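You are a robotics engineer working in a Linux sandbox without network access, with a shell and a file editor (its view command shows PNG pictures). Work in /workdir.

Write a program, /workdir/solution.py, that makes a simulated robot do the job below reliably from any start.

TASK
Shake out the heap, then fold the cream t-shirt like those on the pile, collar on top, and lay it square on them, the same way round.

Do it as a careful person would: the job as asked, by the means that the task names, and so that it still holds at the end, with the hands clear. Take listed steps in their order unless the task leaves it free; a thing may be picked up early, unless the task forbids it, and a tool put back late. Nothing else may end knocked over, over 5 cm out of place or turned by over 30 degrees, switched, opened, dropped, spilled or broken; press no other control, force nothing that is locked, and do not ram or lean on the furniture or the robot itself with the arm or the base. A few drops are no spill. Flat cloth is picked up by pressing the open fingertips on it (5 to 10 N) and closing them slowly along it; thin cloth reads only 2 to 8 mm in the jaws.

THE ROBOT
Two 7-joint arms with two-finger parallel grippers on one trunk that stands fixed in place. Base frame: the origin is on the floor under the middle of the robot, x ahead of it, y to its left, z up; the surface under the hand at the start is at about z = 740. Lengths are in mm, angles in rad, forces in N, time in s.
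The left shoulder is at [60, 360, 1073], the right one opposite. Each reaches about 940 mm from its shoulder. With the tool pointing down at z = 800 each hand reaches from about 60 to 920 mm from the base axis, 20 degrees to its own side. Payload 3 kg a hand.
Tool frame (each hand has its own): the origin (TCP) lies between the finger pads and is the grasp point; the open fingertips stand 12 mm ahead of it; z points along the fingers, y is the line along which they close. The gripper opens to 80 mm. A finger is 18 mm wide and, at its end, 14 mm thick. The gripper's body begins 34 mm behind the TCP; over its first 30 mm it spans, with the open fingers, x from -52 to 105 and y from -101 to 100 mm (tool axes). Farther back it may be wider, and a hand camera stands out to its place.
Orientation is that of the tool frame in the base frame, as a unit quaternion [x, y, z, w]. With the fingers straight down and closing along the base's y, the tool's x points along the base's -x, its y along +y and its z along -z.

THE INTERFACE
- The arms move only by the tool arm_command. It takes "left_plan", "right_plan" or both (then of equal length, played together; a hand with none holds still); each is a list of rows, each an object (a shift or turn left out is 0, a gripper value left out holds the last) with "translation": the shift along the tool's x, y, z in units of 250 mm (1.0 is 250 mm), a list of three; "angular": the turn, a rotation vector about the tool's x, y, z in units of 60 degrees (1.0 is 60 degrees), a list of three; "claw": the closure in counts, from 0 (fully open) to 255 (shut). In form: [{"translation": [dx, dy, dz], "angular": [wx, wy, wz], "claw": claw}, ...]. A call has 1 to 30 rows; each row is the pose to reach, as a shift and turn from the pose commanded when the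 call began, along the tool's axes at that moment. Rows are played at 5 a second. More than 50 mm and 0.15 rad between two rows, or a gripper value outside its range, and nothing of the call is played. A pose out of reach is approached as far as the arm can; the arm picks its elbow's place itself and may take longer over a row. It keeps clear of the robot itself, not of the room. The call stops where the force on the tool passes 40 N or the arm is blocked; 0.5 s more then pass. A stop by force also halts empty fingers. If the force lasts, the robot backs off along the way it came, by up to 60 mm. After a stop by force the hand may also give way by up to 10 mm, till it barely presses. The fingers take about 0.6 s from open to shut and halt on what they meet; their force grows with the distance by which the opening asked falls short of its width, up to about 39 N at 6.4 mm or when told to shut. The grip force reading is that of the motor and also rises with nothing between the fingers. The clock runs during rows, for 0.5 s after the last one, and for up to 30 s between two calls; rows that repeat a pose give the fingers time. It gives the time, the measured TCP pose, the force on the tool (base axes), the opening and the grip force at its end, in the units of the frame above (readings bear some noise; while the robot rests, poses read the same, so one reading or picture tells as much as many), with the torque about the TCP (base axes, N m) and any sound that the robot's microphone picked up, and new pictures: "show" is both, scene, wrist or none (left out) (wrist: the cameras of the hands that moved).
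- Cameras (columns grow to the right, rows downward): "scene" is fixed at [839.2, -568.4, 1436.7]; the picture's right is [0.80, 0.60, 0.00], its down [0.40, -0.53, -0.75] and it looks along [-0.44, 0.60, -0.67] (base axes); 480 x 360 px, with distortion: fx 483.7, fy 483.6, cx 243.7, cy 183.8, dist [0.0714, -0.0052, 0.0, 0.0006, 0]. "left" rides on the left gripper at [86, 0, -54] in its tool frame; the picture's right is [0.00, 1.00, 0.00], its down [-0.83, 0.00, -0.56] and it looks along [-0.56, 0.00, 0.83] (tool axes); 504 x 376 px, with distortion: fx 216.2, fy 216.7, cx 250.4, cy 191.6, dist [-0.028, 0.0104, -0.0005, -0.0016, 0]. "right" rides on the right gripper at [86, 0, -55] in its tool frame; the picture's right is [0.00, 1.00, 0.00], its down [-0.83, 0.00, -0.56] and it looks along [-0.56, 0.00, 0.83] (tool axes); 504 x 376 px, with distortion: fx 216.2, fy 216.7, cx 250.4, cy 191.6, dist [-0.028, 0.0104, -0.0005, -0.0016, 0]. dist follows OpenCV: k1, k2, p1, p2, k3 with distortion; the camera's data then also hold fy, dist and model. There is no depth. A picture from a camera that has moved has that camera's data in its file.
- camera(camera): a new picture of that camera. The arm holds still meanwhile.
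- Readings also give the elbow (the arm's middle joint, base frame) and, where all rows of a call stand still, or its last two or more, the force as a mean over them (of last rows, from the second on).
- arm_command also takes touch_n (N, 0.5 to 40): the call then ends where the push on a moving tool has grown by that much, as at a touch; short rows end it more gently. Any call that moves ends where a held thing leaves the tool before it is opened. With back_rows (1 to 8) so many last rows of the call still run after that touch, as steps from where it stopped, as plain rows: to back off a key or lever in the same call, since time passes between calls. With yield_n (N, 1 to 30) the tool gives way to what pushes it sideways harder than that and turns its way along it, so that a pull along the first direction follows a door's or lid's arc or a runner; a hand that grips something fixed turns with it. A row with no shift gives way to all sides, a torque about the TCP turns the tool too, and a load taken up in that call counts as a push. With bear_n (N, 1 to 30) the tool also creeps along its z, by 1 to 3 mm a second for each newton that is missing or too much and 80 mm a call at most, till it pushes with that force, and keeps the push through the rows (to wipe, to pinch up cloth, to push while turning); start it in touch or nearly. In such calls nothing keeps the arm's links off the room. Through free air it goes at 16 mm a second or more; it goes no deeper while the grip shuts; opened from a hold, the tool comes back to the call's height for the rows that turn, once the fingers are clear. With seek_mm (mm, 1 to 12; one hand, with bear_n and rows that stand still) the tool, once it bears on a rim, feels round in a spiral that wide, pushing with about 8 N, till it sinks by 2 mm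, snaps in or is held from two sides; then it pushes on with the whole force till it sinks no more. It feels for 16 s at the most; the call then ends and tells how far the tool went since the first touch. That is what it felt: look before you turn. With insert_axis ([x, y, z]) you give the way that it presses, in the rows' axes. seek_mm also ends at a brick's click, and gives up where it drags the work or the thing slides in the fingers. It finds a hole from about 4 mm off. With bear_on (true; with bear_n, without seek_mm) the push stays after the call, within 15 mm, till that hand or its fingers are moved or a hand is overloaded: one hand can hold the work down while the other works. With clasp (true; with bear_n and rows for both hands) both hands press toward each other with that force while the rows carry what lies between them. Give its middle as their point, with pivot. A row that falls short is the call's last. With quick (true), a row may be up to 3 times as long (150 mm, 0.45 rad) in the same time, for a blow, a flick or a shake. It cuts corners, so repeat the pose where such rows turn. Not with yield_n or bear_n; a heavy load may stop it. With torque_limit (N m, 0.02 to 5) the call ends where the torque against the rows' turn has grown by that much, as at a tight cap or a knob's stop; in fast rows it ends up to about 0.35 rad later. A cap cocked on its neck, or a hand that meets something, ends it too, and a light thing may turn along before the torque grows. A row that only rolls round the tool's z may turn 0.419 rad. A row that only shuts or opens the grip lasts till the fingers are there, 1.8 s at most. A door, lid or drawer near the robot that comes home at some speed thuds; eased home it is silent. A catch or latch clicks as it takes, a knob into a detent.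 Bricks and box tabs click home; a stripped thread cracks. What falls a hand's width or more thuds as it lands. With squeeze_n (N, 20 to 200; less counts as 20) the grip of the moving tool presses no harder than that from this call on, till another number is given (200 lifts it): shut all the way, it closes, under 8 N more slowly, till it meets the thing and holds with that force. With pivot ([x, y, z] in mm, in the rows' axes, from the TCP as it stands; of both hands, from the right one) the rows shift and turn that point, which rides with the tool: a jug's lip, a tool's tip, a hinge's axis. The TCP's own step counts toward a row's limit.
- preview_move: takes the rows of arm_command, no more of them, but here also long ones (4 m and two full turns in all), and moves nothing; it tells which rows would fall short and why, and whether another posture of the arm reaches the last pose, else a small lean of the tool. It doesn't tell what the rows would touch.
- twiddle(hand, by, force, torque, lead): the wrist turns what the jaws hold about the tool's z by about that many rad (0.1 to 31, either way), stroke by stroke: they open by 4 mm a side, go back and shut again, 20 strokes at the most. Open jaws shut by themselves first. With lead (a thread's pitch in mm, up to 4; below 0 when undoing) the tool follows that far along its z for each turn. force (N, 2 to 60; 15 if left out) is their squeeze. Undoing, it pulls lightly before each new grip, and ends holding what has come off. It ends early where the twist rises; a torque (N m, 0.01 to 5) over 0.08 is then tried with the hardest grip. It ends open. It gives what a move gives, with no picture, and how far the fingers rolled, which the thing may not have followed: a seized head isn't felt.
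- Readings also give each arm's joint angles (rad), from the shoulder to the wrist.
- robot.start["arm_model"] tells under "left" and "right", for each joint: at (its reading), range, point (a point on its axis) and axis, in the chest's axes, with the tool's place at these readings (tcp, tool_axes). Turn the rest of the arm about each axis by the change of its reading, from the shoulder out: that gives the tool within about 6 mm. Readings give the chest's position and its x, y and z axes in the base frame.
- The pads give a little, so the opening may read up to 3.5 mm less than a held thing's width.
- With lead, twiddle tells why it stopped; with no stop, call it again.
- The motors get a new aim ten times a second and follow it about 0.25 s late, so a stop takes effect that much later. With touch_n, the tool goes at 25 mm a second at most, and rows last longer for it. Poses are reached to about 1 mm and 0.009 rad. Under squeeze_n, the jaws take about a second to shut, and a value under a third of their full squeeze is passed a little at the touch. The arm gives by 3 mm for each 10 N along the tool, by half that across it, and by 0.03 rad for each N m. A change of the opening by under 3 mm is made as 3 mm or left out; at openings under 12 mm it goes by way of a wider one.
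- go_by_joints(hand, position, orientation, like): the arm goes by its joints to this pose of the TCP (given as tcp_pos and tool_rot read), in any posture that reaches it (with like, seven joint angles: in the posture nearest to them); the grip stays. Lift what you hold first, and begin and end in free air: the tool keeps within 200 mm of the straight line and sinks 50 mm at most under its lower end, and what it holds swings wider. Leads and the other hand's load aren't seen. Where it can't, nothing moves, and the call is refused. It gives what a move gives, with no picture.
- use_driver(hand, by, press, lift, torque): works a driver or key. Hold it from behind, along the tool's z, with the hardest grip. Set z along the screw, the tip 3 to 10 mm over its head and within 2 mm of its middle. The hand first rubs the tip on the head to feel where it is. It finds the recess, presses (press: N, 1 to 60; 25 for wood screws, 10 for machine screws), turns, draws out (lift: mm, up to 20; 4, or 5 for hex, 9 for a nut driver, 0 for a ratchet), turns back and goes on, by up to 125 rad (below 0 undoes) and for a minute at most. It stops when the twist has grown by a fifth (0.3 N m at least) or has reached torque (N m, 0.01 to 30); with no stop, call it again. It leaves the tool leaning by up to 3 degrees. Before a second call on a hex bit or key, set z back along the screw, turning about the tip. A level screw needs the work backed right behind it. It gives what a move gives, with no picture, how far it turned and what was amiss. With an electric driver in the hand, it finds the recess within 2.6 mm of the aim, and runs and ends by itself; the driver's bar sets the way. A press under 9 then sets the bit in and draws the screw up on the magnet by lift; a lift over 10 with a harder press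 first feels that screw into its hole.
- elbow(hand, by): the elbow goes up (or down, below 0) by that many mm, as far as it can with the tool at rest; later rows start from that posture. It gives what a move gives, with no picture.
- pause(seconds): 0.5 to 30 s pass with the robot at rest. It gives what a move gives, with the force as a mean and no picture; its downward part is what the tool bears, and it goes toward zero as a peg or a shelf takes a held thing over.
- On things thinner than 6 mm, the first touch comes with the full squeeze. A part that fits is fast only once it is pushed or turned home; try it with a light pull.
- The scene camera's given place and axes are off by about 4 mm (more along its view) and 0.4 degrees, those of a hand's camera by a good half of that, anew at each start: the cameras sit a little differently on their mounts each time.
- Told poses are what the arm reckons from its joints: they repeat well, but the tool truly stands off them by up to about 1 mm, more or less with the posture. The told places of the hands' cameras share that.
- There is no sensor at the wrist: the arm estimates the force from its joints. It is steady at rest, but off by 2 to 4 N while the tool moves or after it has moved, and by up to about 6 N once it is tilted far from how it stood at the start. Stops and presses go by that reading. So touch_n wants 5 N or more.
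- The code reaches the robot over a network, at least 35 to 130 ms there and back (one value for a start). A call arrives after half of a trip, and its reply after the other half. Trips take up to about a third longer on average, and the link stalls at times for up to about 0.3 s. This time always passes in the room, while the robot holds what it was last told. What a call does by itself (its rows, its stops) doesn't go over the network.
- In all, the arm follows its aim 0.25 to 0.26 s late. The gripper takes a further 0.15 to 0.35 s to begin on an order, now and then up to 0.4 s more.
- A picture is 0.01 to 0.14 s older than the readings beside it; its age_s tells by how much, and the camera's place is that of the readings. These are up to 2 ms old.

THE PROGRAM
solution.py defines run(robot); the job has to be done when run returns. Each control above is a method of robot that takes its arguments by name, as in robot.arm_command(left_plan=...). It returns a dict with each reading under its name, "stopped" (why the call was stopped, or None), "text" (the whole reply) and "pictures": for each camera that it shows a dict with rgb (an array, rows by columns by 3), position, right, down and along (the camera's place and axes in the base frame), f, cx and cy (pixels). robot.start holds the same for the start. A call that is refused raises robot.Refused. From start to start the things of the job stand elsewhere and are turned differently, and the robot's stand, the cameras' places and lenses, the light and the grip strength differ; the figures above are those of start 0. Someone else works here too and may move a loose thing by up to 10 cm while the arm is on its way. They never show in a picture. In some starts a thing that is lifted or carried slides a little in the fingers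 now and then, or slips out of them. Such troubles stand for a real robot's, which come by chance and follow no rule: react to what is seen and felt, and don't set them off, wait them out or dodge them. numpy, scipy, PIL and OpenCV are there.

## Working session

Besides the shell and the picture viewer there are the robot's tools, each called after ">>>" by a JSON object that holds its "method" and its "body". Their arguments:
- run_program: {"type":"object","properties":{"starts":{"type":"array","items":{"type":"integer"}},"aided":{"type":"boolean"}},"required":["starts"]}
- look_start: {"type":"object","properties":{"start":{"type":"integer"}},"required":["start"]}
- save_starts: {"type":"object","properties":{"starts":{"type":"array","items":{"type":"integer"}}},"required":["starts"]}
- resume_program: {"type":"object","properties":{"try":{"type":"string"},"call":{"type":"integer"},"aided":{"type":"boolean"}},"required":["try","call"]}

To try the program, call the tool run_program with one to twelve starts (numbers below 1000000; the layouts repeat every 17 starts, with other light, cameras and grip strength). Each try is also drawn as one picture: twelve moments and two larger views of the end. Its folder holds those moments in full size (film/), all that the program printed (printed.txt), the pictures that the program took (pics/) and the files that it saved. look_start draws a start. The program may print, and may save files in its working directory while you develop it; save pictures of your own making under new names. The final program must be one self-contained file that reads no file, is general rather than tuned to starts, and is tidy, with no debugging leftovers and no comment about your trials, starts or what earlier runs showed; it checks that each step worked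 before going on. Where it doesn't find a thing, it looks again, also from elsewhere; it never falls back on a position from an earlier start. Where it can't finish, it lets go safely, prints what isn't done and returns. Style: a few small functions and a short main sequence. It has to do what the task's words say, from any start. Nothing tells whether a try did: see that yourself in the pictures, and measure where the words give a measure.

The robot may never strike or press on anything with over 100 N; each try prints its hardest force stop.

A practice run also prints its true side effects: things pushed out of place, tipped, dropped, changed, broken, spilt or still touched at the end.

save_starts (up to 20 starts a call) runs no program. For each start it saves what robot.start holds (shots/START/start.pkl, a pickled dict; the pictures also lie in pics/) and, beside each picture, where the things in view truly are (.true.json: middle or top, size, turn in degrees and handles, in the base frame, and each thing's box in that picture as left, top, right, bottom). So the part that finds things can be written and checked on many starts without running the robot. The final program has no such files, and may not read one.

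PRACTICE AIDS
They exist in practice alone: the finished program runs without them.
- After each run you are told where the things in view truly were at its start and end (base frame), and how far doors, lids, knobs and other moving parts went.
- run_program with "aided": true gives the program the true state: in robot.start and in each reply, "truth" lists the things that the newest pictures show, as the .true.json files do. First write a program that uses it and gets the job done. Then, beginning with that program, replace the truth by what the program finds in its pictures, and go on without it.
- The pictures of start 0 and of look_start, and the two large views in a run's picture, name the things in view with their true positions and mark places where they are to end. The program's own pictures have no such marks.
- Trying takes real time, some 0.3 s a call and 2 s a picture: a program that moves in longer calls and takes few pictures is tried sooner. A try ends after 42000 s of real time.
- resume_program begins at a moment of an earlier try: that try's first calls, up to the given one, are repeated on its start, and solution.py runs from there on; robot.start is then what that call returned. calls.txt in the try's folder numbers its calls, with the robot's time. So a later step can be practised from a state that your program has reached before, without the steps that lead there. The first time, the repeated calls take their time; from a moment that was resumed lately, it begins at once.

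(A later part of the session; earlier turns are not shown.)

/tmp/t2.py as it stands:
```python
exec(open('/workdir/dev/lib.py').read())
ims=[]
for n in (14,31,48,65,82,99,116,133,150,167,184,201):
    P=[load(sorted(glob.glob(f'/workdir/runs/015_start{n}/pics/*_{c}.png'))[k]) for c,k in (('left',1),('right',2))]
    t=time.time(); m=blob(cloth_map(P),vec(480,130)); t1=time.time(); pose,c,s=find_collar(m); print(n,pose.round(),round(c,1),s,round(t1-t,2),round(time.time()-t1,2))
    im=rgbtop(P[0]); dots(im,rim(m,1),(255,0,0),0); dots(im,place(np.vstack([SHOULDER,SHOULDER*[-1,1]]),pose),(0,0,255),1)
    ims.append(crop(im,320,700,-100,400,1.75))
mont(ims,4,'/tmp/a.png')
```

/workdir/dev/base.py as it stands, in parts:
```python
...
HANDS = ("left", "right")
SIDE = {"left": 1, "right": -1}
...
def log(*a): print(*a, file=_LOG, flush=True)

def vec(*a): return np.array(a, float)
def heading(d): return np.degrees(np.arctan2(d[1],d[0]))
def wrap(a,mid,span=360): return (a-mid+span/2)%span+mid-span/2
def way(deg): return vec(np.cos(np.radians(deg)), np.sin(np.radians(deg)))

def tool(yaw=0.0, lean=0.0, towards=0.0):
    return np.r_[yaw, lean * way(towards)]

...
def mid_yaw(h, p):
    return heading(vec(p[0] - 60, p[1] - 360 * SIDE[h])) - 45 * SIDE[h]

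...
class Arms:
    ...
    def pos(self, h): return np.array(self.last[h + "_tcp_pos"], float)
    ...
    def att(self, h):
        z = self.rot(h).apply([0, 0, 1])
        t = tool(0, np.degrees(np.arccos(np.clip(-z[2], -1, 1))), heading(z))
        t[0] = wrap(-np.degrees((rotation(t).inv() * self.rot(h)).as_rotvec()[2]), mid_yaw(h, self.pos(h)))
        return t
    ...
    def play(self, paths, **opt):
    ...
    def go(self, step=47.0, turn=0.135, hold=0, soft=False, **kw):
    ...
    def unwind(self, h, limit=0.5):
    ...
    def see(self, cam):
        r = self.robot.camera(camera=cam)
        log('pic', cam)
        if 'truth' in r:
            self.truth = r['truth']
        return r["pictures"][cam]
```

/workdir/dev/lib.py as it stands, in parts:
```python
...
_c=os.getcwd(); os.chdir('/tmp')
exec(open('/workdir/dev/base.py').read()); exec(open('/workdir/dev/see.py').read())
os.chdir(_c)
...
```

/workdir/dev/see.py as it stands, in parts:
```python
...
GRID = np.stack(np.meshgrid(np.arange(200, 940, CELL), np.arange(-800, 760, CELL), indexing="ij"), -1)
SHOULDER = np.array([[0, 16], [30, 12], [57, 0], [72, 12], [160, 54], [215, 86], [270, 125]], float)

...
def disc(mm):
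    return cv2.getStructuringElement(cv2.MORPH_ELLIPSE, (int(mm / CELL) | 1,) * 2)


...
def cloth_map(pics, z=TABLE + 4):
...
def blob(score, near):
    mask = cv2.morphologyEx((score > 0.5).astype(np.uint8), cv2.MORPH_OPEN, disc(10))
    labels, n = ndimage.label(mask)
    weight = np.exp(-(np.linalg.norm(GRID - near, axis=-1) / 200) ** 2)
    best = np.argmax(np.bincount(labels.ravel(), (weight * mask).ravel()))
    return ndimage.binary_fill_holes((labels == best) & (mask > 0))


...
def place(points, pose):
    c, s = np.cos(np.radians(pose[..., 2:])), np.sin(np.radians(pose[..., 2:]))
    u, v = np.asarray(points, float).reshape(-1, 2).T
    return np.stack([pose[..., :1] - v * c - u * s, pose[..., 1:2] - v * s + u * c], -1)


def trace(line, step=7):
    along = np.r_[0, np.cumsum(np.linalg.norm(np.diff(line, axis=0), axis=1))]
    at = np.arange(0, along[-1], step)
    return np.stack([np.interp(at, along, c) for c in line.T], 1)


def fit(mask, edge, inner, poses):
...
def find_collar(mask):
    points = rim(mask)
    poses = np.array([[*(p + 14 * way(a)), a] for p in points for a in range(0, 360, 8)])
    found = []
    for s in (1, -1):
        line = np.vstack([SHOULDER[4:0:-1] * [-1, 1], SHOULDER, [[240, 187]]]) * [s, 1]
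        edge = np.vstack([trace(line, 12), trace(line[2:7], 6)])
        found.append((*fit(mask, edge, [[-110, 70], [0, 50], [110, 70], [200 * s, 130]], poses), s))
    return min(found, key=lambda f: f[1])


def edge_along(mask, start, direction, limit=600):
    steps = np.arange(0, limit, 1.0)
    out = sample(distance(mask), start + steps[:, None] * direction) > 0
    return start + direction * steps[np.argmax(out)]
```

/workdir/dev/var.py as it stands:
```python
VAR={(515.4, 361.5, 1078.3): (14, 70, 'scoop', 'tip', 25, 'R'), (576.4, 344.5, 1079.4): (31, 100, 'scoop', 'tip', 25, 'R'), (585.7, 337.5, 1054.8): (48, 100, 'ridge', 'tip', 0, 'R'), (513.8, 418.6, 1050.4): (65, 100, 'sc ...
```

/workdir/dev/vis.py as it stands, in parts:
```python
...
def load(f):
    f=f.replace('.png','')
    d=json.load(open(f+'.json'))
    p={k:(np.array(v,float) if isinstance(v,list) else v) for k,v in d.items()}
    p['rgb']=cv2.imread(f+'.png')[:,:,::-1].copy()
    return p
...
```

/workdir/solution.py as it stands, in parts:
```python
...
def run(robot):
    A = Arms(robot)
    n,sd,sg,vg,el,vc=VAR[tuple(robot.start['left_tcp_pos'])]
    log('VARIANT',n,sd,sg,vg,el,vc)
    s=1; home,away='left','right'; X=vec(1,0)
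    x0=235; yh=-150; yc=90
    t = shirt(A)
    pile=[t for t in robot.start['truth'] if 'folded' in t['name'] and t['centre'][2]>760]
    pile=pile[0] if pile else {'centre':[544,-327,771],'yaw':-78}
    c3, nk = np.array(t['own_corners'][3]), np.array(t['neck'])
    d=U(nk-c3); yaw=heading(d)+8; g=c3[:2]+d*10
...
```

View /tmp/a.png

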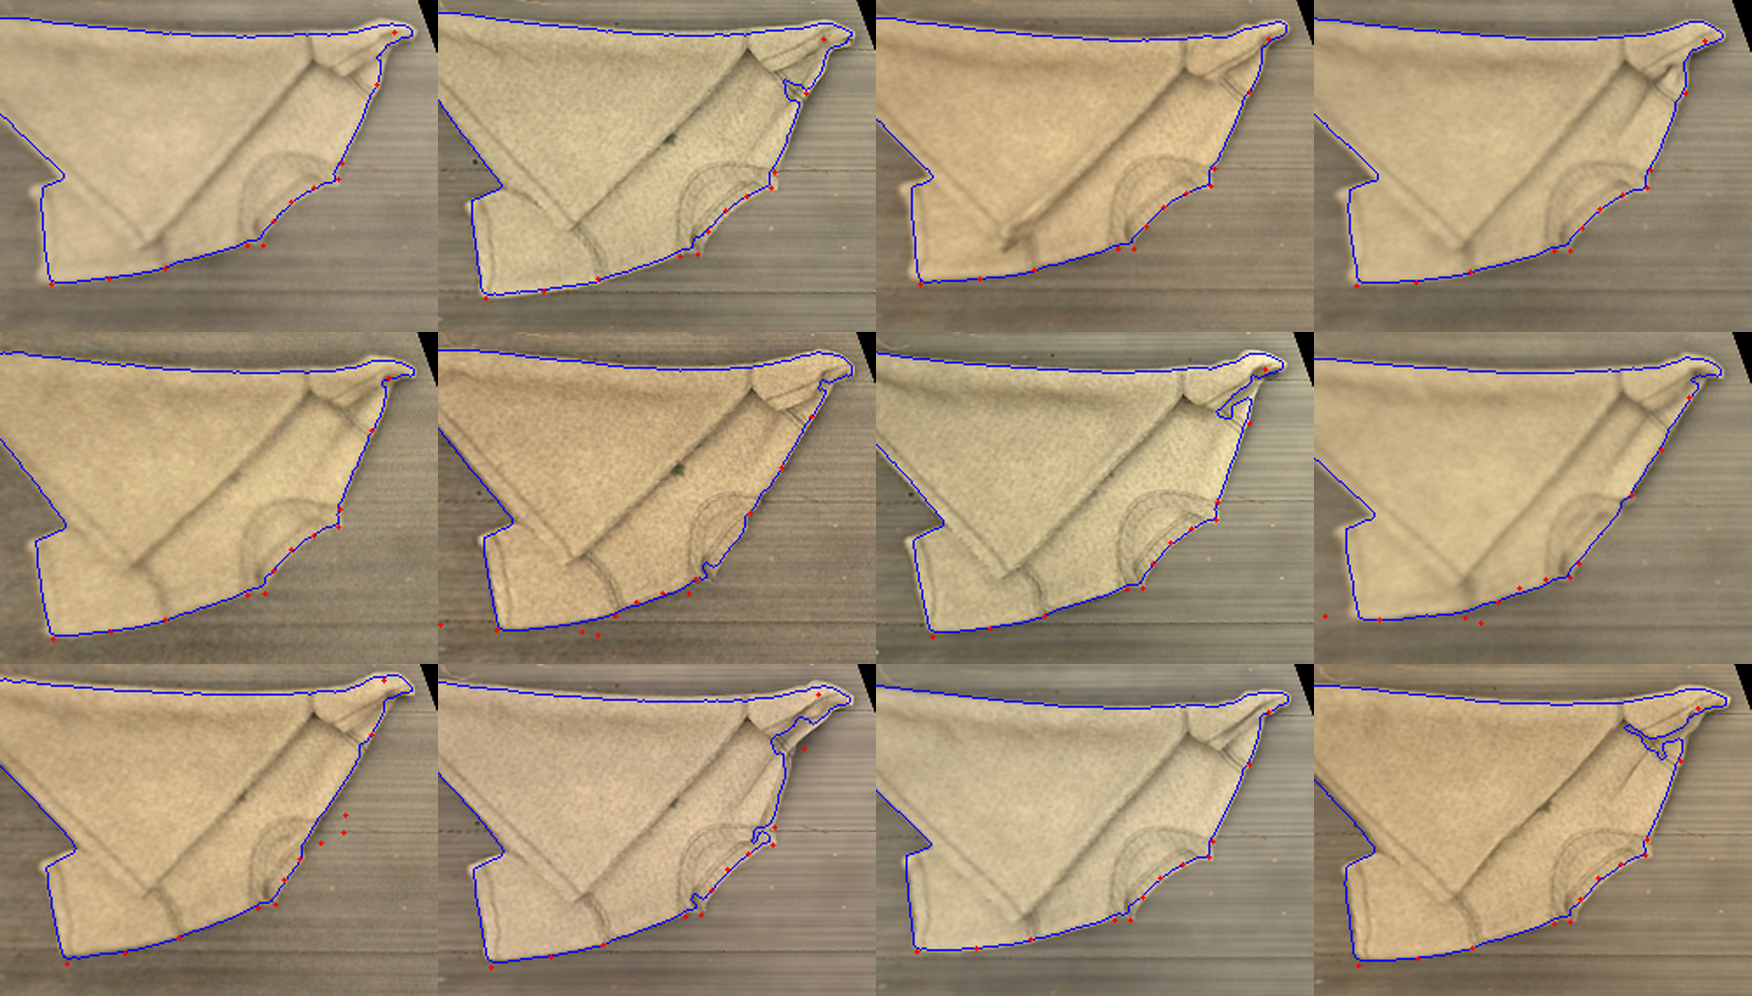

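```bash
cd /workdir; python3 - <<'EOF'
s=open('dev/see.py').read()
s=s.replace('''    mask = cv2.morphologyEx((score > 0.5).astype(np.uint8), cv2.MORPH_OPEN, disc(10))
''','''    mask = cv2.morphologyEx((score > 0.45).astype(np.uint8), cv2.MORPH_OPEN, disc(10))
''').replace('''    return ndimage.binary_fill_holes((labels == best) & (mask > 0))''','''    mask = cv2.morphologyEx(mask * (labels == best), cv2.MORPH_CLOSE, disc(18))
    return ndimage.binary_fill_holes(mask)''')
s=s.replace('''        line = np.vstack([SHOULDER[4:0:-1] * [-1, 1], SHOULDER, [[240, 187]]]) * [s, 1]
        edge = np.vstack([trace(line, 12), trace(line[2:7], 6)])
        found.append((*fit(mask, edge, [[-110, 70], [0, 50], [110, 70], [200 * s, 130]], poses), s))''','''        edge = np.vstack([trace(SHOULDER[:5] * [-s, 1], 20), trace(np.vstack([SHOULDER, [[226, 214]]]) * [s, 1], 9)])
        found.append((*fit(mask, edge, [[-90 * s, 90], [0, 50], [110 * s, 70], [200 * s, 130]], poses), s))''')
s=s.replace("[[0, 16], [30, 12], [57, 0], [72, 12], [160, 54], [215, 86], [270, 125]]","[[0, 15], [30, 12], [56, 1], [72, 13], [160, 54], [215, 86], [267, 125]]")
open('dev/see.py','w').write(s)
EOF
python3 /tmp/t2.py
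cat > dev/e7.py <<'EOF'
def U(d): d=np.array(d,float)[:2]; return d/np.linalg.norm(d)
def P3(p,z): return vec(p[0],p[1],z)
def perp(d): return vec(-d[1],d[0])
def tag(A,t): log('==',t); A.robot.label=t
def mocked(A): return getattr(A.robot,'mock',False) is True
def truth(A,cam,guess):
    if mocked(A): return [np.array(g,float) for g in guess]
    t=shirt(A,cam)
    return [np.array(c) for c in t['own_corners']+[t['neck']]]
def claw(w): return int(255*(1-w/80))
def pinch(A,spots,z=757,force=7,high=835):
    # spots: hand -> (middle when open, middle when shut, opening, attitude)
    A.go(**{h:[(P3(a,high),t,claw(w)),(P3(a,z+13),None)] for h,(a,b,w,t) in spots.items()})
    F=[0,0,0,0,.25,.5,.75,1]
    for k in range(3):
        A.play({h:[(P3(a+(b-a)*f,z+(5 if i==0 else 0)),A.att(h),claw(w*(1-f))) for i,f in enumerate(F)] for h,(a,b,w,t) in spots.items()},bear_n=force)
        if not A.last['stopped'] and min(A.last[h+'_width'] for h in spots)>1: return
        if mocked(A) or k==2: return
        log('retry pinch')
        A.go(**{h:(P3(a,z+13),None,claw(w)) for h,(a,b,w,t) in spots.items()},hold=2)
def scoop(e,o,t,bite=24,gap=12): return (e-o*(bite-gap)/2,e-o*(bite-3),bite+gap,t)
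def release(A,hands,width=30):
    A.go(**{h:(A.pos(h)+vec(0,0,1),None,claw(width)) for h in hands},hold=1)
def look(A,c,z=1100,yaws=(-70,70)):
    A.go(**{h:[(A.pos(h)+vec(0,0,70),None),(P3(c-way(y)*190,z),tool(y),0)] for h,y in zip(HANDS,yaws)})
    for h in HANDS: A.unwind(h)
    if mocked(A): return None
    pics=[A.see(h) for h in HANDS]; shirt(A,None,True)
    score=cloth_map(pics)
    d=GRID-A.pile[:2]; F=way(A.pile[2])
    score[(abs(d@F)<135)&(abs(d@perp(F))<125)]=0
    return blob(score,c)
def shake(A,hands,d,n=2):
    A.play({h:[(A.pos(h)+k*np.array(d),A.att(h),255) for k in [.5,.5,-.5,-.5]*n+[0,0]] for h in hands},quick=True)
def seq(*hs): return {h:[k[h] for k in hs] for h in hs[0]}
def bar(c,z,d,half,out=0,lean=(0,0),flip=False):
    # the hands on a line, d pointing from the right one to the left one; jaws close across the line
    return {h:(P3(c+d*SIDE[h]*half,z),np.r_[wrap(heading(-d*SIDE[h]),mid_yaw(h,c+d*SIDE[h]*half)),-d*SIDE[h]*out+np.array(lean)]) for h in HANDS}
def run(robot):
    A = Arms(robot)
    n,dg,sd,sk,side,u,last=VAR[tuple(robot.start['left_tcp_pos'])]
    log('VARIANT',n,dg,sd,sk,side,u,last)
    s=1; home,away='left','right'; X=vec(1,0); Y=vec(0,1)
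    x0=235; ym,yc=(100,130) if n%17==14 else (200,200)
    t = shirt(A)
    A.pile=vec(544,-327,12) if n%17==14 else vec(580,-185,-3)
    pc,Fp=A.pile[:2],way(A.pile[2])
    c3, nk = np.array(t['own_corners'][3]), np.array(t['neck'])
    d=U(nk-c3); yaw=heading(d)+8; g=c3[:2]+d*10
    yaw=min(yaw,mid_yaw(home,g)+140)
    H=vec(470,s*60,1520)
    def sidepose(tip,dist,off,lean): return (tip+vec(off,-s*dist,0),tool(90*s,lean,90*s))
    tag(A,'heap')
    A.go(**{home:[(P3(g,850),tool(yaw),80),(P3(g,770),None)],away:([400,-s*330,1100],tool(90*s,50,90*s))})
    A.go(**{home:(P3(g,756),None)})
    A.go(**{home:(None,None,255)})
    RH=tool(-90*s,55,-40*s)
    A.go(**{home:[(P3(g,950),None),(H,RH)],away:sidepose(H-vec(0,0,490),300,-110,75)},soft=True)
    shake(A,[home],(0,0,-110),1)
    tag(A,'air')
    G=[H-vec(0,0,490)]*5
    c=truth(A,away,G)
    tip=c[1]+vec(0,0,20)
    A.go(**{away:[sidepose(tip,150,40,90),sidepose(tip,70,0,100),sidepose(tip,-8,0,100)]},soft=True)
    A.go(**{away:(None,None,255)})
    tag(A,'diag')
    w=260
    first={away:([520,ym-190,1100],tool(90,50,90)),home:([520,ym+190,1250],tool(-90,50,-90))}
    if dg=='away':
        A.go(**seq(first,bar(vec(450,ym+70),1100,Y,240,20),bar(vec(400,ym+150),1070,Y,w,15),bar(vec(650,ym+70),800,Y,w,12),bar(vec(730,ym),775,Y,w,10)),soft=True)
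        guess=vec(515,ym+150,139)
    else:
        A.go(**seq(first,bar(vec(605,ym+70),1100,Y,240,20),bar(vec(710,ym+150),1070,Y,w,15),bar(vec(450,ym+70),800,Y,w,12),bar(vec(370,ym),775,Y,w,10)),soft=True)
        guess=vec(570,ym+150,41)
    release(A,HANDS,40)
    m=look(A,vec(550,ym+30))
    pose,cost,free=find_collar(m) if m is not None else (guess,0,0)
    log('collar',pose.round(),round(cost,1),free)
    if np.linalg.norm(pose[:2]-guess[:2])>90 or abs(wrap(pose[2]-guess[2],0))>30: log('no collar'); return
    tag(A,'shoulders')
    spots={}
    for h in HANDS:
        k=SIDE[h]*(-1 if dg=='away' else 1)
        e,e2=place([[k*(56+.89*sd),4+.46*sd],[k*(56+.89*(sd+1)),4+.46*(sd+1)]],pose); d=U(e2-e); o=-perp(d)*k
        if m is not None:
            e1=edge_along(m,e-o*60,o,100); log('edge',h,round((e1-e)@o)); e=e1
        spots[h]=scoop(e,o,tool(wrap(heading(-d),mid_yaw(h,e))))
    pinch(A,spots)
    half=54+.89*sd; v0=14+.46*sd
    phi=-30 if side!='A' else -35; F=way(phi); Lf=perp(F)
    mid=(A.pos('left')+A.pos('right'))[:2]/2
    up={h:(A.pos(h)+vec(0,0,120),None) for h in HANDS}
    if side!='A':
        top=vec(x0+500,yc-125); hem=top-F*472
        A.go(**seq(up,bar(mid/2+hem/2+F*30,1200,Lf,half-6,20),bar(hem+F*10,1230,Lf,half,20)),soft=True)
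        if sk: shake(A,HANDS,P3(F*70,0))
        else: A.go(**bar(hem+F*10,1230,Lf,half,20),hold=2)
        truth(A,'scene',G)
        A.go(**seq(bar(hem,1190,Lf,half,20),bar(hem+F*25,1145,Lf,half,20),bar(top-F*(v0+40),790,Lf,half,10,-F*10),bar(top-F*v0,772,Lf,half,6,-F*18)),soft=True,step=45)
        release(A,HANDS)
        cen=top-F*236
        m=look(A,cen,yaws=(-100,80))
        if m is not None:
            mids=[(edge_along(m,top-F*v,Lf)+edge_along(m,top-F*v,-Lf))/2 for v in (280,330,380,430)]
            log('widths',[round(np.linalg.norm(edge_along(m,top-F*v,Lf)-edge_along(m,top-F*v,-Lf))) for v in (280,330,380,430)])
            F=U(top-F*v0-np.mean(mids,0)); Lf=perp(F); cen=top-F*236
        def ends(k):
            if m is None: return top+Lf*k*u-F*45,top+Lf*k*u-F*452
            return edge_along(m,cen+Lf*k*u,F)-F*22,edge_along(m,cen+Lf*k*u,-F)+F*20
        TUCK=[(-25,70),(-90,150),(-135,185),(-145,178),(-60,85),(-5,38),(3,30)]
        DRAPE=[(-45,400),(-50,365),(-205,205),(-235,185),(-150,165),(-60,85),(-5,38),(3,30)]
        for k in ((1,-1) if side=='tucks' else (-1,)):
            tag(A,'side')
            a,b=ends(k); c=(a+b)/2; d=U(b-a); hl=np.linalg.norm(a-b)/2; o=Lf*k
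            log('line',a.round(),b.round())
            pinch(A,{h:(p[:2],p[:2],44,t) for h,(p,t) in bar(c,0,d,hl).items()})
            if side=='tucks': A.go(**seq(*[bar(c+o*w_,740+z,d,hl+3,0,-o*15*(i>3)) for i,(w_,z) in enumerate(TUCK)]),soft=True,step=35)
            else:
                A.go(**seq(bar(c-o*30,860,d,hl+3),bar(c-o*60,1000,d,hl+3),bar(c-o*45,1150,d,hl+3)),soft=True,hold=2)
                truth(A,'scene',G)
                A.go(**seq(*[bar(c+o*w_,740+z,d,hl+3,0,-o*15*(i>3)) for i,(w_,z) in enumerate(DRAPE)]),soft=True,step=35)
            release(A,HANDS)
            m=look(A,cen,1050,yaws=(-100,80))
        tag(A,'last')
        if m is not None:
            mids=[(edge_along(m,cen+F*v,Lf)+edge_along(m,cen+F*v,-Lf))/2 for v in (-150,-75,0,75,150)]
            log('widths',[round(np.linalg.norm(edge_along(m,cen+F*v,Lf)-edge_along(m,cen+F*v,-Lf))) for v in (-150,-75,0,75,150)])
            cen=np.mean(mids,0); F=U(mids[4]+mids[3]-mids[1]-mids[0]); Lf=perp(F)
            top=edge_along(m,cen,F)+F*14; log('length',(top-edge_along(m,cen,-F))@F)
        hw=82
        def on(e,z,lean=0): return bar(pc+Fp*e,781+z,perp(Fp),hw+2,8,Fp*lean)
        if last=='spine':
            c=top-F*244
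            pinch(A,{h:(p[:2],p[:2],50,t) for h,(p,t) in bar(c,0,Lf,hw,4).items()},z=762,force=8)
            A.go(**seq(bar(c,860,Lf,hw+2,8),bar(c,1060,Lf,hw+2,8),on(135,285)),soft=True,hold=2)
            truth(A,'scene',G)
            A.go(**seq(on(135,235),on(-100,52,10),on(-118,36,15)),soft=True,step=35)
        else:
            c=top-F*20
            pinch(A,{h:scoop(p[:2],F,t,44,12) for h,(p,t) in bar(c,0,Lf,hw,4).items()},z=760,force=8)
            A.go(**seq(*[bar(c-F*a,z,Lf,hw+2,8) for a,z in ((55,850),(120,980),(240,1100),(330,1190))],on(115,470)),soft=True,hold=2)
            truth(A,'scene',G)
            A.go(**seq(on(115,430),on(93,400),on(-160,165),on(-150,185),on(-60,135),on(45,50,-10),on(62,34,-15)),soft=True,step=35)
    else:
        sp=vec(x0+190,yc+50)
        def at(e,z,lean=0,out=20): return bar(sp+F*e,740+z,Lf,half,out,F*lean)
        A.go(**seq(up,at(170,450),at(240,480)),soft=True,hold=2)
        truth(A,'scene',G)
        L=472-v0
        A.go(**seq(at(240,L+25),at(215,L-15),at(-40,L-250),at(-30,L-230),at(60,L-280,-5,12),at(210-v0,45,-15,8),at(228-v0,32,-18,6)),soft=True,step=38)
        release(A,HANDS)
        cen=sp+F*120
        m=look(A,cen,1050,yaws=(-100,80))
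        tag(A,'side')
        a,b=sp+F*180+Lf*u,sp+F*22+Lf*u
        if m is not None:
            a,b=edge_along(m,cen+Lf*u,F)-F*30,edge_along(m,cen+Lf*u,-F)+F*22
        log('line',a.round(),b.round())
        c=(a+b)/2; hl=np.linalg.norm(a-b)/2; d=U(b-a)
        pinch(A,{h:(p[:2],p[:2],50,t) for h,(p,t) in bar(c,0,d,hl,8).items()},z=760,force=8)
        o=perp(Fp); q=pc+Fp*(-122+22+hl)+o*104
        def on(w_,z,lean=0): 
            B=bar(q+o*w_,781+z,-Fp,hl+2,8,-o*lean); B['left'][1][1:]+=-o*(35-lean); return B
        A.go(**seq(bar(c-Lf*30,860,d,hl+2,8),bar(c-Lf*70,1000,d,hl+2,8),bar(c-Lf*90,1170,d,hl+2,8),on(-45,410)),soft=True,hold=2)
        truth(A,'scene',G)
        A.go(**seq(*[on(w_,z,15*(i>2)) for i,(w_,z) in enumerate([(-50,365),(-205,205),(-235,185),(-150,165),(-60,90),(-5,48),(3,42)])]),soft=True,step=35)
    tag(A,'end')
    release(A,HANDS,35)
    look(A,pc,1080)
    truth(A,'scene',G)
EOF
cat > dev/aid.py <<'EOF'


def shirt(A, cam=None, fresh=False):
    if cam: A.see(cam)
    T = getattr(A,'truth',[]) if cam or fresh else A.robot.start['truth']
    for t in T:
        if t['name']=='cream t-shirt':
            log('TRUTH',*[np.array(c).astype(int).tolist() for c in t['own_corners']+[t['neck']]],t['lies_open'],t['top_z'])
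            A.known=t
            return t
    log('TRUTH none')
    return A.known
EOF
cat > dev/mkvar.py <<'EOF'
import pickle
V=[(14,'away',100,1,'tucks',106,'spine'),(31,'away',100,0,'merged',106,'spine'),(48,'away',115,1,'merged',100,'spine'),(65,'away',115,0,'tucks',100,'spine'),
(82,'away',85,0,'tucks',110,'R'),(99,'away',100,1,'merged',110,'R'),(116,'toward',100,0,'tucks',106,'spine'),(133,'toward',85,1,'merged',106,'spine'),(150,'away',125,1,'tucks',106,'spine'),
(4,'away',100,0,'A',100,''),(21,'away',115,0,'A',95,''),(38,'toward',100,0,'A',100,'')]
D={tuple(pickle.load(open(f'/workdir/shots/{v[0]}/start.pkl','rb'))['left_tcp_pos']):v for v in V}
assert len(D)==len(V)
open('/workdir/dev/var.py','w').write('VAR='+repr(D)+'\n')
EOF
python3 dev/mkvar.py; cat dev/base.py dev/see.py dev/aid.py dev/var.py dev/e7.py > solution.py; python3 dev/mock.py solution.py 14 31 82 116 4 38
```

```text
14 [560. 245.  41.] 2.1 -1 0.21 0.13
31 [572. 239.  42.] 2.0 -1 0.18 0.14
48 [567. 240.  40.] 2.0 -1 0.18 0.14
65 [570. 238.  40.] 1.9 -1 0.17 0.13
82 [581. 243.  42.] 1.8 -1 0.17 0.13
99 [567. 253.  45.] 3.5 -1 0.18 0.13
116 [574. 246.  43.] 1.8 -1 0.18 0.14
133 [563. 238.  44.] 3.7 -1 0.19 0.13
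150 [556. 254.  46.] 3.4 -1 0.19 0.13
167 [567. 242.  44.] 2.7 -1 0.19 0.15
184 [577. 235.  39.] 1.8 -1 0.18 0.13
201 [577. 236.  42.] 2.0 -1 0.17 0.13
start 14: 90s 35 calls
  start 14 call 19 t=51 side: right body z 746 at [749. 119. 757.]
  start 14 call 20 t=54 side: left joint4 margin 0.06 at [343. 236. 871.] q=[ 0.58 -0.26 -0.23  2.97  0.15  0.48 -0.29]
  start 14 call 24 t=63 side: left joint4 margin 0.09 at [291. 139. 815.] q=[ 0.22  0.02  0.53  2.94 -0.05  0.22  0.28]
  start 14 call 26 t=69 side: left joint4 margin 0.05 at [335. 222. 862.] q=[-0.17 -0.29  0.8   2.99  0.14  0.42 -0.05]
  start 14 call 33 t=87 last: arms gap 18 at L[ 411. -269.  817.] R[ 446. -434.  817.]
  start 14 call 34 t=88 end: arms gap 18 at L[ 411. -269.  818.] R[ 446. -434.  818.]
  start 14 call 35 t=90 end: arms gap 27 at L[ 411. -269.  862.] R[ 446. -434.  862.]
start 31: 76s 29 calls
  start 31 call 18 t=47 side: left joint4 margin 0.09 at [291. 139. 815.] q=[ 0.45  0.02  0.31  2.94 -0.03  0.22  0.26]
  start 31 call 20 t=53 side: left joint4 margin 0.09 at [306. 172. 888.] q=[ 0.23 -0.35  0.51  2.95  0.31  0.59 -0.08]
  start 31 call 21 t=57 side: left joint4 margin 0.08 at [348. 245. 879.] q=[ 0.17 -0.28  0.31  2.96 -0.33  0.54  0.23]
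  start 31 call 23 t=61 side: left joint4 margin 0.12 at [300. 147. 851.] q=[ 0.19 -0.15  0.61  2.92 -0.36  0.44  0.54]
  start 31 call 27 t=73 last: arms gap 18 at L[ 411. -269.  817.] R[ 446. -434.  817.]
  start 31 call 28 t=74 end: arms gap 18 at L[ 411. -269.  818.] R[ 446. -434.  818.]
  start 31 call 29 t=76 end: arms gap 26 at L[ 411. -269.  862.] R[ 446. -434.  862.]
start 82: 95s 36 calls
  start 82 call 19 t=49 side: right body z 744 at [751. 123. 757.]
  start 82 call 20 t=53 side: left joint4 margin 0.06 at [335. 222. 893.] q=[ 0.63 -0.35 -0.22  2.97 -0.02  0.57 -0.08]
  start 82 call 24 t=62 side: left joint4 margin 0.10 at [289. 136. 815.] q=[ 0.23  0.02  0.53  2.94 -0.06  0.22  0.29]
  start 82 call 26 t=68 side: left joint4 margin 0.05 at [333. 219. 862.] q=[-0.15 -0.3   0.8   2.99  0.15  0.41 -0.04]
start 116: 89s 35 calls
  start 116 call 10 t=26 diag: left joint4 margin 0.10 at [370. 360. 822.] q=[ 0.66 -0.04 -0.64  2.94  0.51  0.32 -2.05]
  start 116 call 19 t=50 side: right body z 746 at [749. 119. 757.]
  start 116 call 20 t=53 side: left joint4 margin 0.06 at [343. 236. 871.] q=[ 0.76 -0.27 -0.44  2.98  0.02  0.47 -0.2 ]
  start 116 call 24 t=62 side: left joint4 margin 0.09 at [291. 139. 815.] q=[ 0.23  0.02  0.52  2.94 -0.05  0.22  0.28]
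  start 116 call 26 t=68 side: left joint4 margin 0.05 at [335. 222. 862.] q=[-0.16 -0.29  0.79  2.99  0.13  0.42 -0.04]
  start 116 call 33 t=86 last: arms gap 18 at L[ 411. -269.  817.] R[ 446. -434.  817.]
  start 116 call 34 t=87 end: arms gap 18 at L[ 411. -269.  818.] R[ 446. -434.  818.]
  start 116 call 35 t=89 end: arms gap 27 at L[ 411. -269.  862.] R[ 446. -434.  862.]
start 4: 63s 22 calls
  start 4 call 19 t=54 side: arms gap 28 at L[ 481. -121. 1191.] R[ 643. -129. 1191.]
  start 4 call 20 t=58 side: arms gap 31 at L[ 481. -122. 1179.] R[ 643. -131. 1179.]
start 38: 63s 22 calls
  start 38 call 19 t=54 side: arms gap 28 at L[ 481. -121. 1191.] R[ 643. -129. 1191.]
  start 38 call 20 t=58 side: arms gap 31 at L[ 481. -122. 1179.] R[ 643. -131. 1179.]
```

```bash
cd /workdir; sed -i 's/ym,yc=(100,130)/ym,yc=(100,65)/; s/top=vec(x0+500,yc-125)/top=vec(x0+485,yc-125)/' dev/e7.py; cat dev/base.py dev/see.py dev/aid.py dev/var.py dev/e7.py > solution.py; python3 dev/mock.py solution.py 14 31 82 | grep -v "joint4"
```

```text
start 14: 86s 33 calls
  start 14 call 31 t=83 last: arms gap 18 at L[ 411. -269.  817.] R[ 446. -434.  817.]
  start 14 call 32 t=84 end: arms gap 18 at L[ 411. -269.  818.] R[ 446. -434.  818.]
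  start 14 call 33 t=86 end: arms gap 26 at L[ 411. -269.  862.] R[ 446. -434.  862.]
start 31: 76s 29 calls
  start 31 call 27 t=73 last: arms gap 18 at L[ 411. -269.  817.] R[ 446. -434.  817.]
  start 31 call 28 t=74 end: arms gap 18 at L[ 411. -269.  818.] R[ 446. -434.  818.]
  start 31 call 29 t=76 end: arms gap 26 at L[ 411. -269.  862.] R[ 446. -434.  862.]
start 82: 92s 35 calls
```

>>> {"method": "run_program", "body": {"starts": [14,31,48,65,82,99,116,133,150,4,21,38], "aided": true}}

```text
start 14: the program ran to its end; ended at 126 s after 49 calls; force stops 0; side effects: none; picture: runs/017_start14/film.png
truly, at the start (base frame, mm): cream t-shirt middle [547.0, 103.0, 773.0], its own corners (two of the hem, then the upper outer ends) [[536.0, 53.0, 775.0], [520.0, 71.0, 741.0], [541.0, 143.0, 741.0], [607.0, -1.0, 751.0]], the middle of its top edge [608.0, 117.0, 742.0], 17% lying open; small green olive panel middle [424.0, 557.0, 800.0], turned -90.0 degrees; small blue lily panel middle [494.0, 585.0, 800.0], turned -90.0 degrees; folded cream t-shirt middle [544.0, -327.0, 771.0], turned -78.0 degrees; small red jug panel middle [564.0, 613.0, 800.0], turned -90.0 degrees; folded cream t-shirt middle [555.0, -315.0, 750.0], turned -81.0 degrees
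truly, at the end (base frame, mm): cream t-shirt middle [526.0, -333.0, 784.0], its own corners (two of the hem, then the upper outer ends) [[612.0, -183.0, 748.0], [645.0, -409.0, 796.0], [604.0, -411.0, 801.0], [566.0, -189.0, 748.0]], the middle of its top edge [650.0, -316.0, 794.0], 36% lying open; folded cream t-shirt middle [554.0, -319.0, 750.0], turned -81.0 degrees

start 31: the program ran to its end; ended at 99 s after 43 calls; force stops 0; side effects: none; picture: runs/017_start31/film.png
truly, at the start (base frame, mm): cream t-shirt middle [547.0, 103.0, 773.0], its own corners (two of the hem, then the upper outer ends) [[536.0, 53.0, 775.0], [520.0, 71.0, 741.0], [541.0, 143.0, 741.0], [607.0, -1.0, 751.0]], the middle of its top edge [608.0, 117.0, 742.0], 17% lying open; folded cream t-shirt middle [544.0, -327.0, 771.0], turned -78.0 degrees; folded cream t-shirt middle [555.0, -315.0, 750.0], turned -81.0 degrees; small blue lily panel middle [494.0, 585.0, 800.0], turned -90.0 degrees; small green olive panel middle [424.0, 557.0, 800.0], turned -90.0 degrees; small red jug panel middle [564.0, 613.0, 800.0], turned -90.0 degrees
truly, at the end (base frame, mm): cream t-shirt middle [523.0, -329.0, 792.0], its own corners (two of the hem, then the upper outer ends) [[620.0, -231.0, 788.0], [657.0, -421.0, 757.0], [594.0, -365.0, 801.0], [577.0, -332.0, 786.0]], the middle of its top edge [633.0, -288.0, 786.0], 31% lying open; folded cream t-shirt middle [544.0, -328.0, 771.0], turned -78.0 degrees; folded cream t-shirt middle [555.0, -315.0, 750.0], turned -81.0 degrees

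start 48: the program ran to its end; ended at 112 s after 44 calls; force stops 0; side effects: none; picture: runs/017_start48/film.png
truly, at the start (base frame, mm): cream t-shirt middle [547.0, 103.0, 773.0], its own corners (two of the hem, then the upper outer ends) [[536.0, 53.0, 775.0], [520.0, 71.0, 741.0], [541.0, 143.0, 741.0], [607.0, -1.0, 751.0]], the middle of its top edge [608.0, 117.0, 742.0], 17% lying open; small blue lily panel middle [494.0, 585.0, 800.0], turned -90.0 degrees; folded cream t-shirt middle [544.0, -327.0, 771.0], turned -78.0 degrees; small green olive panel middle [424.0, 557.0, 800.0], turned -90.0 degrees; small red jug panel middle [564.0, 613.0, 800.0], turned -90.0 degrees; folded cream t-shirt middle [555.0, -315.0, 750.0], turned -81.0 degrees
truly, at the end (base frame, mm): cream t-shirt middle [527.0, -331.0, 794.0], its own corners (two of the hem, then the upper outer ends) [[627.0, -270.0, 791.0], [657.0, -399.0, 803.0], [602.0, -333.0, 796.0], [591.0, -345.0, 793.0]], the middle of its top edge [646.0, -300.0, 785.0], 29% lying open; folded cream t-shirt middle [544.0, -328.0, 771.0], turned -78.0 degrees; folded cream t-shirt middle [555.0, -315.0, 750.0], turned -81.0 degrees

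start 65: the program ran to its end; ended at 120 s after 48 calls; force stops 0; side effects: none; picture: runs/017_start65/film.png
truly, at the start (base frame, mm): cream t-shirt middle [547.0, 103.0, 773.0], its own corners (two of the hem, then the upper outer ends) [[536.0, 53.0, 775.0], [520.0, 71.0, 741.0], [541.0, 143.0, 741.0], [607.0, -1.0, 751.0]], the middle of its top edge [608.0, 117.0, 742.0], 17% lying open; small green olive panel middle [424.0, 557.0, 800.0], turned -90.0 degrees; small blue lily panel middle [494.0, 585.0, 800.0], turned -90.0 degrees; small red jug panel middle [564.0, 613.0, 800.0], turned -90.0 degrees; folded cream t-shirt middle [544.0, -327.0, 771.0], turned -78.0 degrees; folded cream t-shirt middle [555.0, -315.0, 750.0], turned -81.0 degrees
truly, at the end (base frame, mm): cream t-shirt middle [524.0, -326.0, 795.0], its own corners (two of the hem, then the upper outer ends) [[570.0, -265.0, 795.0], [609.0, -414.0, 792.0], [592.0, -327.0, 786.0], [597.0, -292.0, 782.0]], the middle of its top edge [672.0, -297.0, 777.0], 34% lying open; folded cream t-shirt middle [543.0, -331.0, 771.0], turned -78.0 degrees; folded cream t-shirt middle [554.0, -317.0, 750.0], turned -81.0 degrees

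start 82: the program ran to its end; ended at 124 s after 50 calls; force stops 0; side effects: none; picture: runs/017_start82/film.png
truly, at the start (base frame, mm): cream t-shirt middle [547.0, 103.0, 773.0], its own corners (two of the hem, then the upper outer ends) [[536.0, 53.0, 775.0], [520.0, 71.0, 741.0], [541.0, 143.0, 741.0], [607.0, -1.0, 751.0]], the middle of its top edge [608.0, 117.0, 742.0], 17% lying open; folded cream t-shirt middle [544.0, -327.0, 771.0], turned -78.0 degrees; folded cream t-shirt middle [555.0, -315.0, 750.0], turned -81.0 degrees; small green olive panel middle [424.0, 557.0, 800.0], turned -90.0 degrees; small blue lily panel middle [494.0, 585.0, 800.0], turned -90.0 degrees; brass finial nut middle [334.0, 560.0, 754.0], turned 90.0 degrees; small red jug panel middle [564.0, 613.0, 800.0], turned -90.0 degrees; brass finial nut middle [334.0, 625.0, 754.0], turned 90.0 degrees
truly, at the end (base frame, mm): cream t-shirt middle [557.0, -313.0, 783.0], its own corners (two of the hem, then the upper outer ends) [[591.0, -207.0, 757.0], [675.0, -389.0, 746.0], [468.0, -432.0, 804.0], [441.0, -175.0, 746.0]], the middle of its top edge [622.0, -297.0, 787.0], 36% lying open; folded cream t-shirt middle [543.0, -331.0, 771.0], turned -78.0 degrees; folded cream t-shirt middle [554.0, -318.0, 750.0], turned -80.0 degrees

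start 99: the program ran to its end; ended at 106 s after 45 calls; force stops 0; side effects: none; picture: runs/017_start99/film.png
truly, at the start (base frame, mm): cream t-shirt middle [547.0, 103.0, 773.0], its own corners (two of the hem, then the upper outer ends) [[536.0, 53.0, 775.0], [520.0, 71.0, 741.0], [541.0, 143.0, 741.0], [607.0, -1.0, 751.0]], the middle of its top edge [608.0, 117.0, 742.0], 17% lying open; small green olive panel middle [424.0, 557.0, 800.0], turned -90.0 degrees; small blue lily panel middle [494.0, 585.0, 800.0], turned -90.0 degrees; small red jug panel middle [564.0, 613.0, 800.0], turned -90.0 degrees; folded cream t-shirt middle [544.0, -327.0, 771.0], turned -78.0 degrees; folded cream t-shirt middle [555.0, -315.0, 750.0], turned -81.0 degrees
truly, at the end (base frame, mm): cream t-shirt middle [562.0, -311.0, 788.0], its own corners (two of the hem, then the upper outer ends) [[628.0, -207.0, 761.0], [679.0, -360.0, 761.0], [451.0, -439.0, 785.0], [521.0, -255.0, 801.0]], the middle of its top edge [634.0, -312.0, 787.0], 34% lying open; folded cream t-shirt middle [544.0, -328.0, 771.0], turned -78.0 degrees; folded cream t-shirt middle [555.0, -315.0, 750.0], turned -81.0 degrees

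start 116: the program ran to its end; ended at 132 s after 49 calls; force stops 0; side effects: none; picture: runs/017_start116/film.png
truly, at the start (base frame, mm): cream t-shirt middle [547.0, 103.0, 773.0], its own corners (two of the hem, then the upper outer ends) [[536.0, 53.0, 775.0], [520.0, 72.0, 741.0], [541.0, 143.0, 741.0], [607.0, -1.0, 751.0]], the middle of its top edge [608.0, 117.0, 742.0], 17% lying open; small green olive panel middle [424.0, 557.0, 800.0], turned -90.0 degrees; small blue lily panel middle [494.0, 585.0, 800.0], turned -90.0 degrees; small red jug panel middle [564.0, 613.0, 800.0], turned -90.0 degrees; folded cream t-shirt middle [545.0, -327.0, 771.0], turned -78.0 degrees; folded cream t-shirt middle [555.0, -315.0, 750.0], turned -80.0 degrees
truly, at the end (base frame, mm): cream t-shirt middle [524.0, -330.0, 791.0], its own corners (two of the hem, then the upper outer ends) [[621.0, -212.0, 789.0], [644.0, -414.0, 783.0], [585.0, -374.0, 788.0], [579.0, -286.0, 788.0]], the middle of its top edge [639.0, -302.0, 787.0], 32% lying open; folded cream t-shirt middle [541.0, -335.0, 771.0], turned -79.0 degrees; folded cream t-shirt middle [554.0, -319.0, 750.0], turned -81.0 degrees

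start 133: the program ran to its end; ended at 111 s after 46 calls; force stops 0; side effects: none; picture: runs/017_start133/film.png
truly, at the start (base frame, mm): cream t-shirt middle [547.0, 103.0, 773.0], its own corners (two of the hem, then the upper outer ends) [[536.0, 53.0, 775.0], [520.0, 71.0, 741.0], [541.0, 143.0, 741.0], [607.0, -1.0, 751.0]], the middle of its top edge [608.0, 117.0, 742.0], 17% lying open; small blue lily panel middle [494.0, 585.0, 800.0], turned -90.0 degrees; small green olive panel middle [424.0, 557.0, 800.0], turned -90.0 degrees; small red jug panel middle [564.0, 613.0, 800.0], turned -90.0 degrees
truly, at the end (base frame, mm): cream t-shirt middle [526.0, -336.0, 794.0], its own corners (two of the hem, then the upper outer ends) [[628.0, -249.0, 788.0], [647.0, -399.0, 792.0], [600.0, -329.0, 793.0], [580.0, -316.0, 786.0]], the middle of its top edge [635.0, -296.0, 788.0], 28% lying open; folded cream t-shirt middle [544.0, -327.0, 771.0], turned -78.0 degrees; folded cream t-shirt middle [555.0, -315.0, 750.0], turned -81.0 degrees

start 150: the program ran to its end; ended at 134 s after 49 calls; force stops 0; side effects: none; picture: runs/017_start150/film.png
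truly, at the start (base frame, mm): cream t-shirt middle [547.0, 103.0, 773.0], its own corners (two of the hem, then the upper outer ends) [[536.0, 53.0, 775.0], [520.0, 71.0, 741.0], [541.0, 143.0, 741.0], [607.0, -1.0, 751.0]], the middle of its top edge [608.0, 117.0, 742.0], 17% lying open; small green olive panel middle [424.0, 557.0, 800.0], turned -90.0 degrees; small blue lily panel middle [494.0, 585.0, 800.0], turned -90.0 degrees; folded cream t-shirt middle [544.0, -327.0, 771.0], turned -78.0 degrees; folded cream t-shirt middle [555.0, -315.0, 750.0], turned -81.0 degrees; brass finial nut middle [334.0, 560.0, 754.0], turned 90.0 degrees; small red jug panel middle [564.0, 613.0, 800.0], turned -90.0 degrees; brass finial nut middle [334.0, 625.0, 754.0], turned 90.0 degrees
truly, at the end (base frame, mm): cream t-shirt middle [526.0, -338.0, 794.0], its own corners (two of the hem, then the upper outer ends) [[607.0, -257.0, 790.0], [636.0, -425.0, 794.0], [580.0, -388.0, 806.0], [562.0, -291.0, 792.0]], the middle of its top edge [643.0, -316.0, 783.0], 32% lying open; folded cream t-shirt middle [543.0, -331.0, 771.0], turned -78.0 degrees; folded cream t-shirt middle [554.0, -317.0, 750.0], turned -81.0 degrees

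start 4: the program ran to its end; ended at 43 s after 16 calls; force stops 2, the hardest at 215 N; side effects: none; picture: runs/017_start4/film.png
truly, at the start (base frame, mm): cream t-shirt middle [568.0, 240.0, 773.0], its own corners (two of the hem, then the upper outer ends) [[548.0, 193.0, 775.0], [536.0, 214.0, 741.0], [569.0, 281.0, 741.0], [608.0, 127.0, 751.0]], the middle of its top edge [631.0, 243.0, 742.0], 17% lying open; folded cream t-shirt middle [580.0, -185.0, 771.0], turned -93.0 degrees; folded cream t-shirt middle [589.0, -184.0, 750.0], turned -95.0 degrees; small green olive panel middle [424.0, 657.0, 800.0], turned -90.0 degrees; brass finial nut middle [334.0, 660.0, 754.0], turned 90.0 degrees; small blue lily panel middle [494.0, 685.0, 800.0], turned -90.0 degrees
truly, at the end (base frame, mm): cream t-shirt middle [563.0, 470.0, 760.0], its own corners (two of the hem, then the upper outer ends) [[492.0, 481.0, 763.0], [568.0, 301.0, 742.0], [479.0, 454.0, 741.0], [763.0, 470.0, 758.0]], the middle of its top edge [546.0, 483.0, 801.0], 27% lying open; small green olive panel middle [424.0, 657.0, 800.0], turned -90.0 degrees; small blue lily panel middle [494.0, 685.0, 800.0], turned -90.0 degrees; folded cream t-shirt middle [580.0, -185.0, 771.0], turned -93.0 degrees; folded cream t-shirt middle [589.0, -184.0, 750.0], turned -95.0 degrees; small red jug panel middle [564.0, 713.0, 800.0], turned -90.0 degrees

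start 21: the program ran to its end; ended at 94 s after 35 calls; force stops 0; side effects: none; picture: runs/017_start21/film.png
truly, at the start (base frame, mm): cream t-shirt middle [568.0, 240.0, 773.0], its own corners (two of the hem, then the upper outer ends) [[548.0, 193.0, 775.0], [536.0, 214.0, 741.0], [569.0, 281.0, 741.0], [608.0, 127.0, 751.0]], the middle of its top edge [631.0, 243.0, 742.0], 17% lying open; small green olive panel middle [424.0, 657.0, 800.0], turned -90.0 degrees; folded cream t-shirt middle [580.0, -185.0, 771.0], turned -93.0 degrees; folded cream t-shirt middle [589.0, -184.0, 750.0], turned -95.0 degrees; small blue lily panel middle [494.0, 685.0, 800.0], turned -90.0 degrees; brass finial nut middle [334.0, 660.0, 754.0], turned 90.0 degrees; small red jug panel middle [564.0, 713.0, 800.0], turned -90.0 degrees; brass finial nut middle [334.0, 725.0, 754.0], turned 90.0 degrees
truly, at the end (base frame, mm): cream t-shirt middle [486.0, -184.0, 793.0], its own corners (two of the hem, then the upper outer ends) [[454.0, -188.0, 768.0], [565.0, -204.0, 783.0], [460.0, -208.0, 757.0], [455.0, -216.0, 787.0]], the middle of its top edge [565.0, -214.0, 837.0], 19% lying open; folded cream t-shirt middle [580.0, -185.0, 771.0], turned -93.0 degrees; folded cream t-shirt middle [589.0, -184.0, 750.0], turned -95.0 degrees

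start 38: the program ran to its end; ended at 86 s after 35 calls; force stops 0; side effects: none; picture: runs/017_start38/film.png
truly, at the start (base frame, mm): cream t-shirt middle [568.0, 241.0, 773.0], its own corners (two of the hem, then the upper outer ends) [[548.0, 193.0, 775.0], [535.0, 215.0, 741.0], [569.0, 281.0, 741.0], [608.0, 127.0, 751.0]], the middle of its top edge [631.0, 243.0, 742.0], 17% lying open; small green olive panel middle [424.0, 657.0, 800.0], turned -90.0 degrees; folded cream t-shirt middle [580.0, -184.0, 771.0], turned -93.0 degrees; folded cream t-shirt middle [589.0, -184.0, 750.0], turned -95.0 degrees; small blue lily panel middle [494.0, 685.0, 800.0], turned -90.0 degrees; brass finial nut middle [334.0, 660.0, 754.0], turned 90.0 degrees; small red jug panel middle [564.0, 713.0, 800.0], turned -90.0 degrees
truly, at the end (base frame, mm): cream t-shirt middle [552.0, -172.0, 799.0], its own corners (two of the hem, then the upper outer ends) [[610.0, -134.0, 783.0], [695.0, -226.0, 783.0], [499.0, -161.0, 782.0], [521.0, -201.0, 797.0]], the middle of its top edge [605.0, -179.0, 789.0], 30% lying open; folded cream t-shirt middle [580.0, -184.0, 771.0], turned -93.0 degrees; folded cream t-shirt middle [589.0, -184.0, 750.0], turned -95.0 degrees
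```

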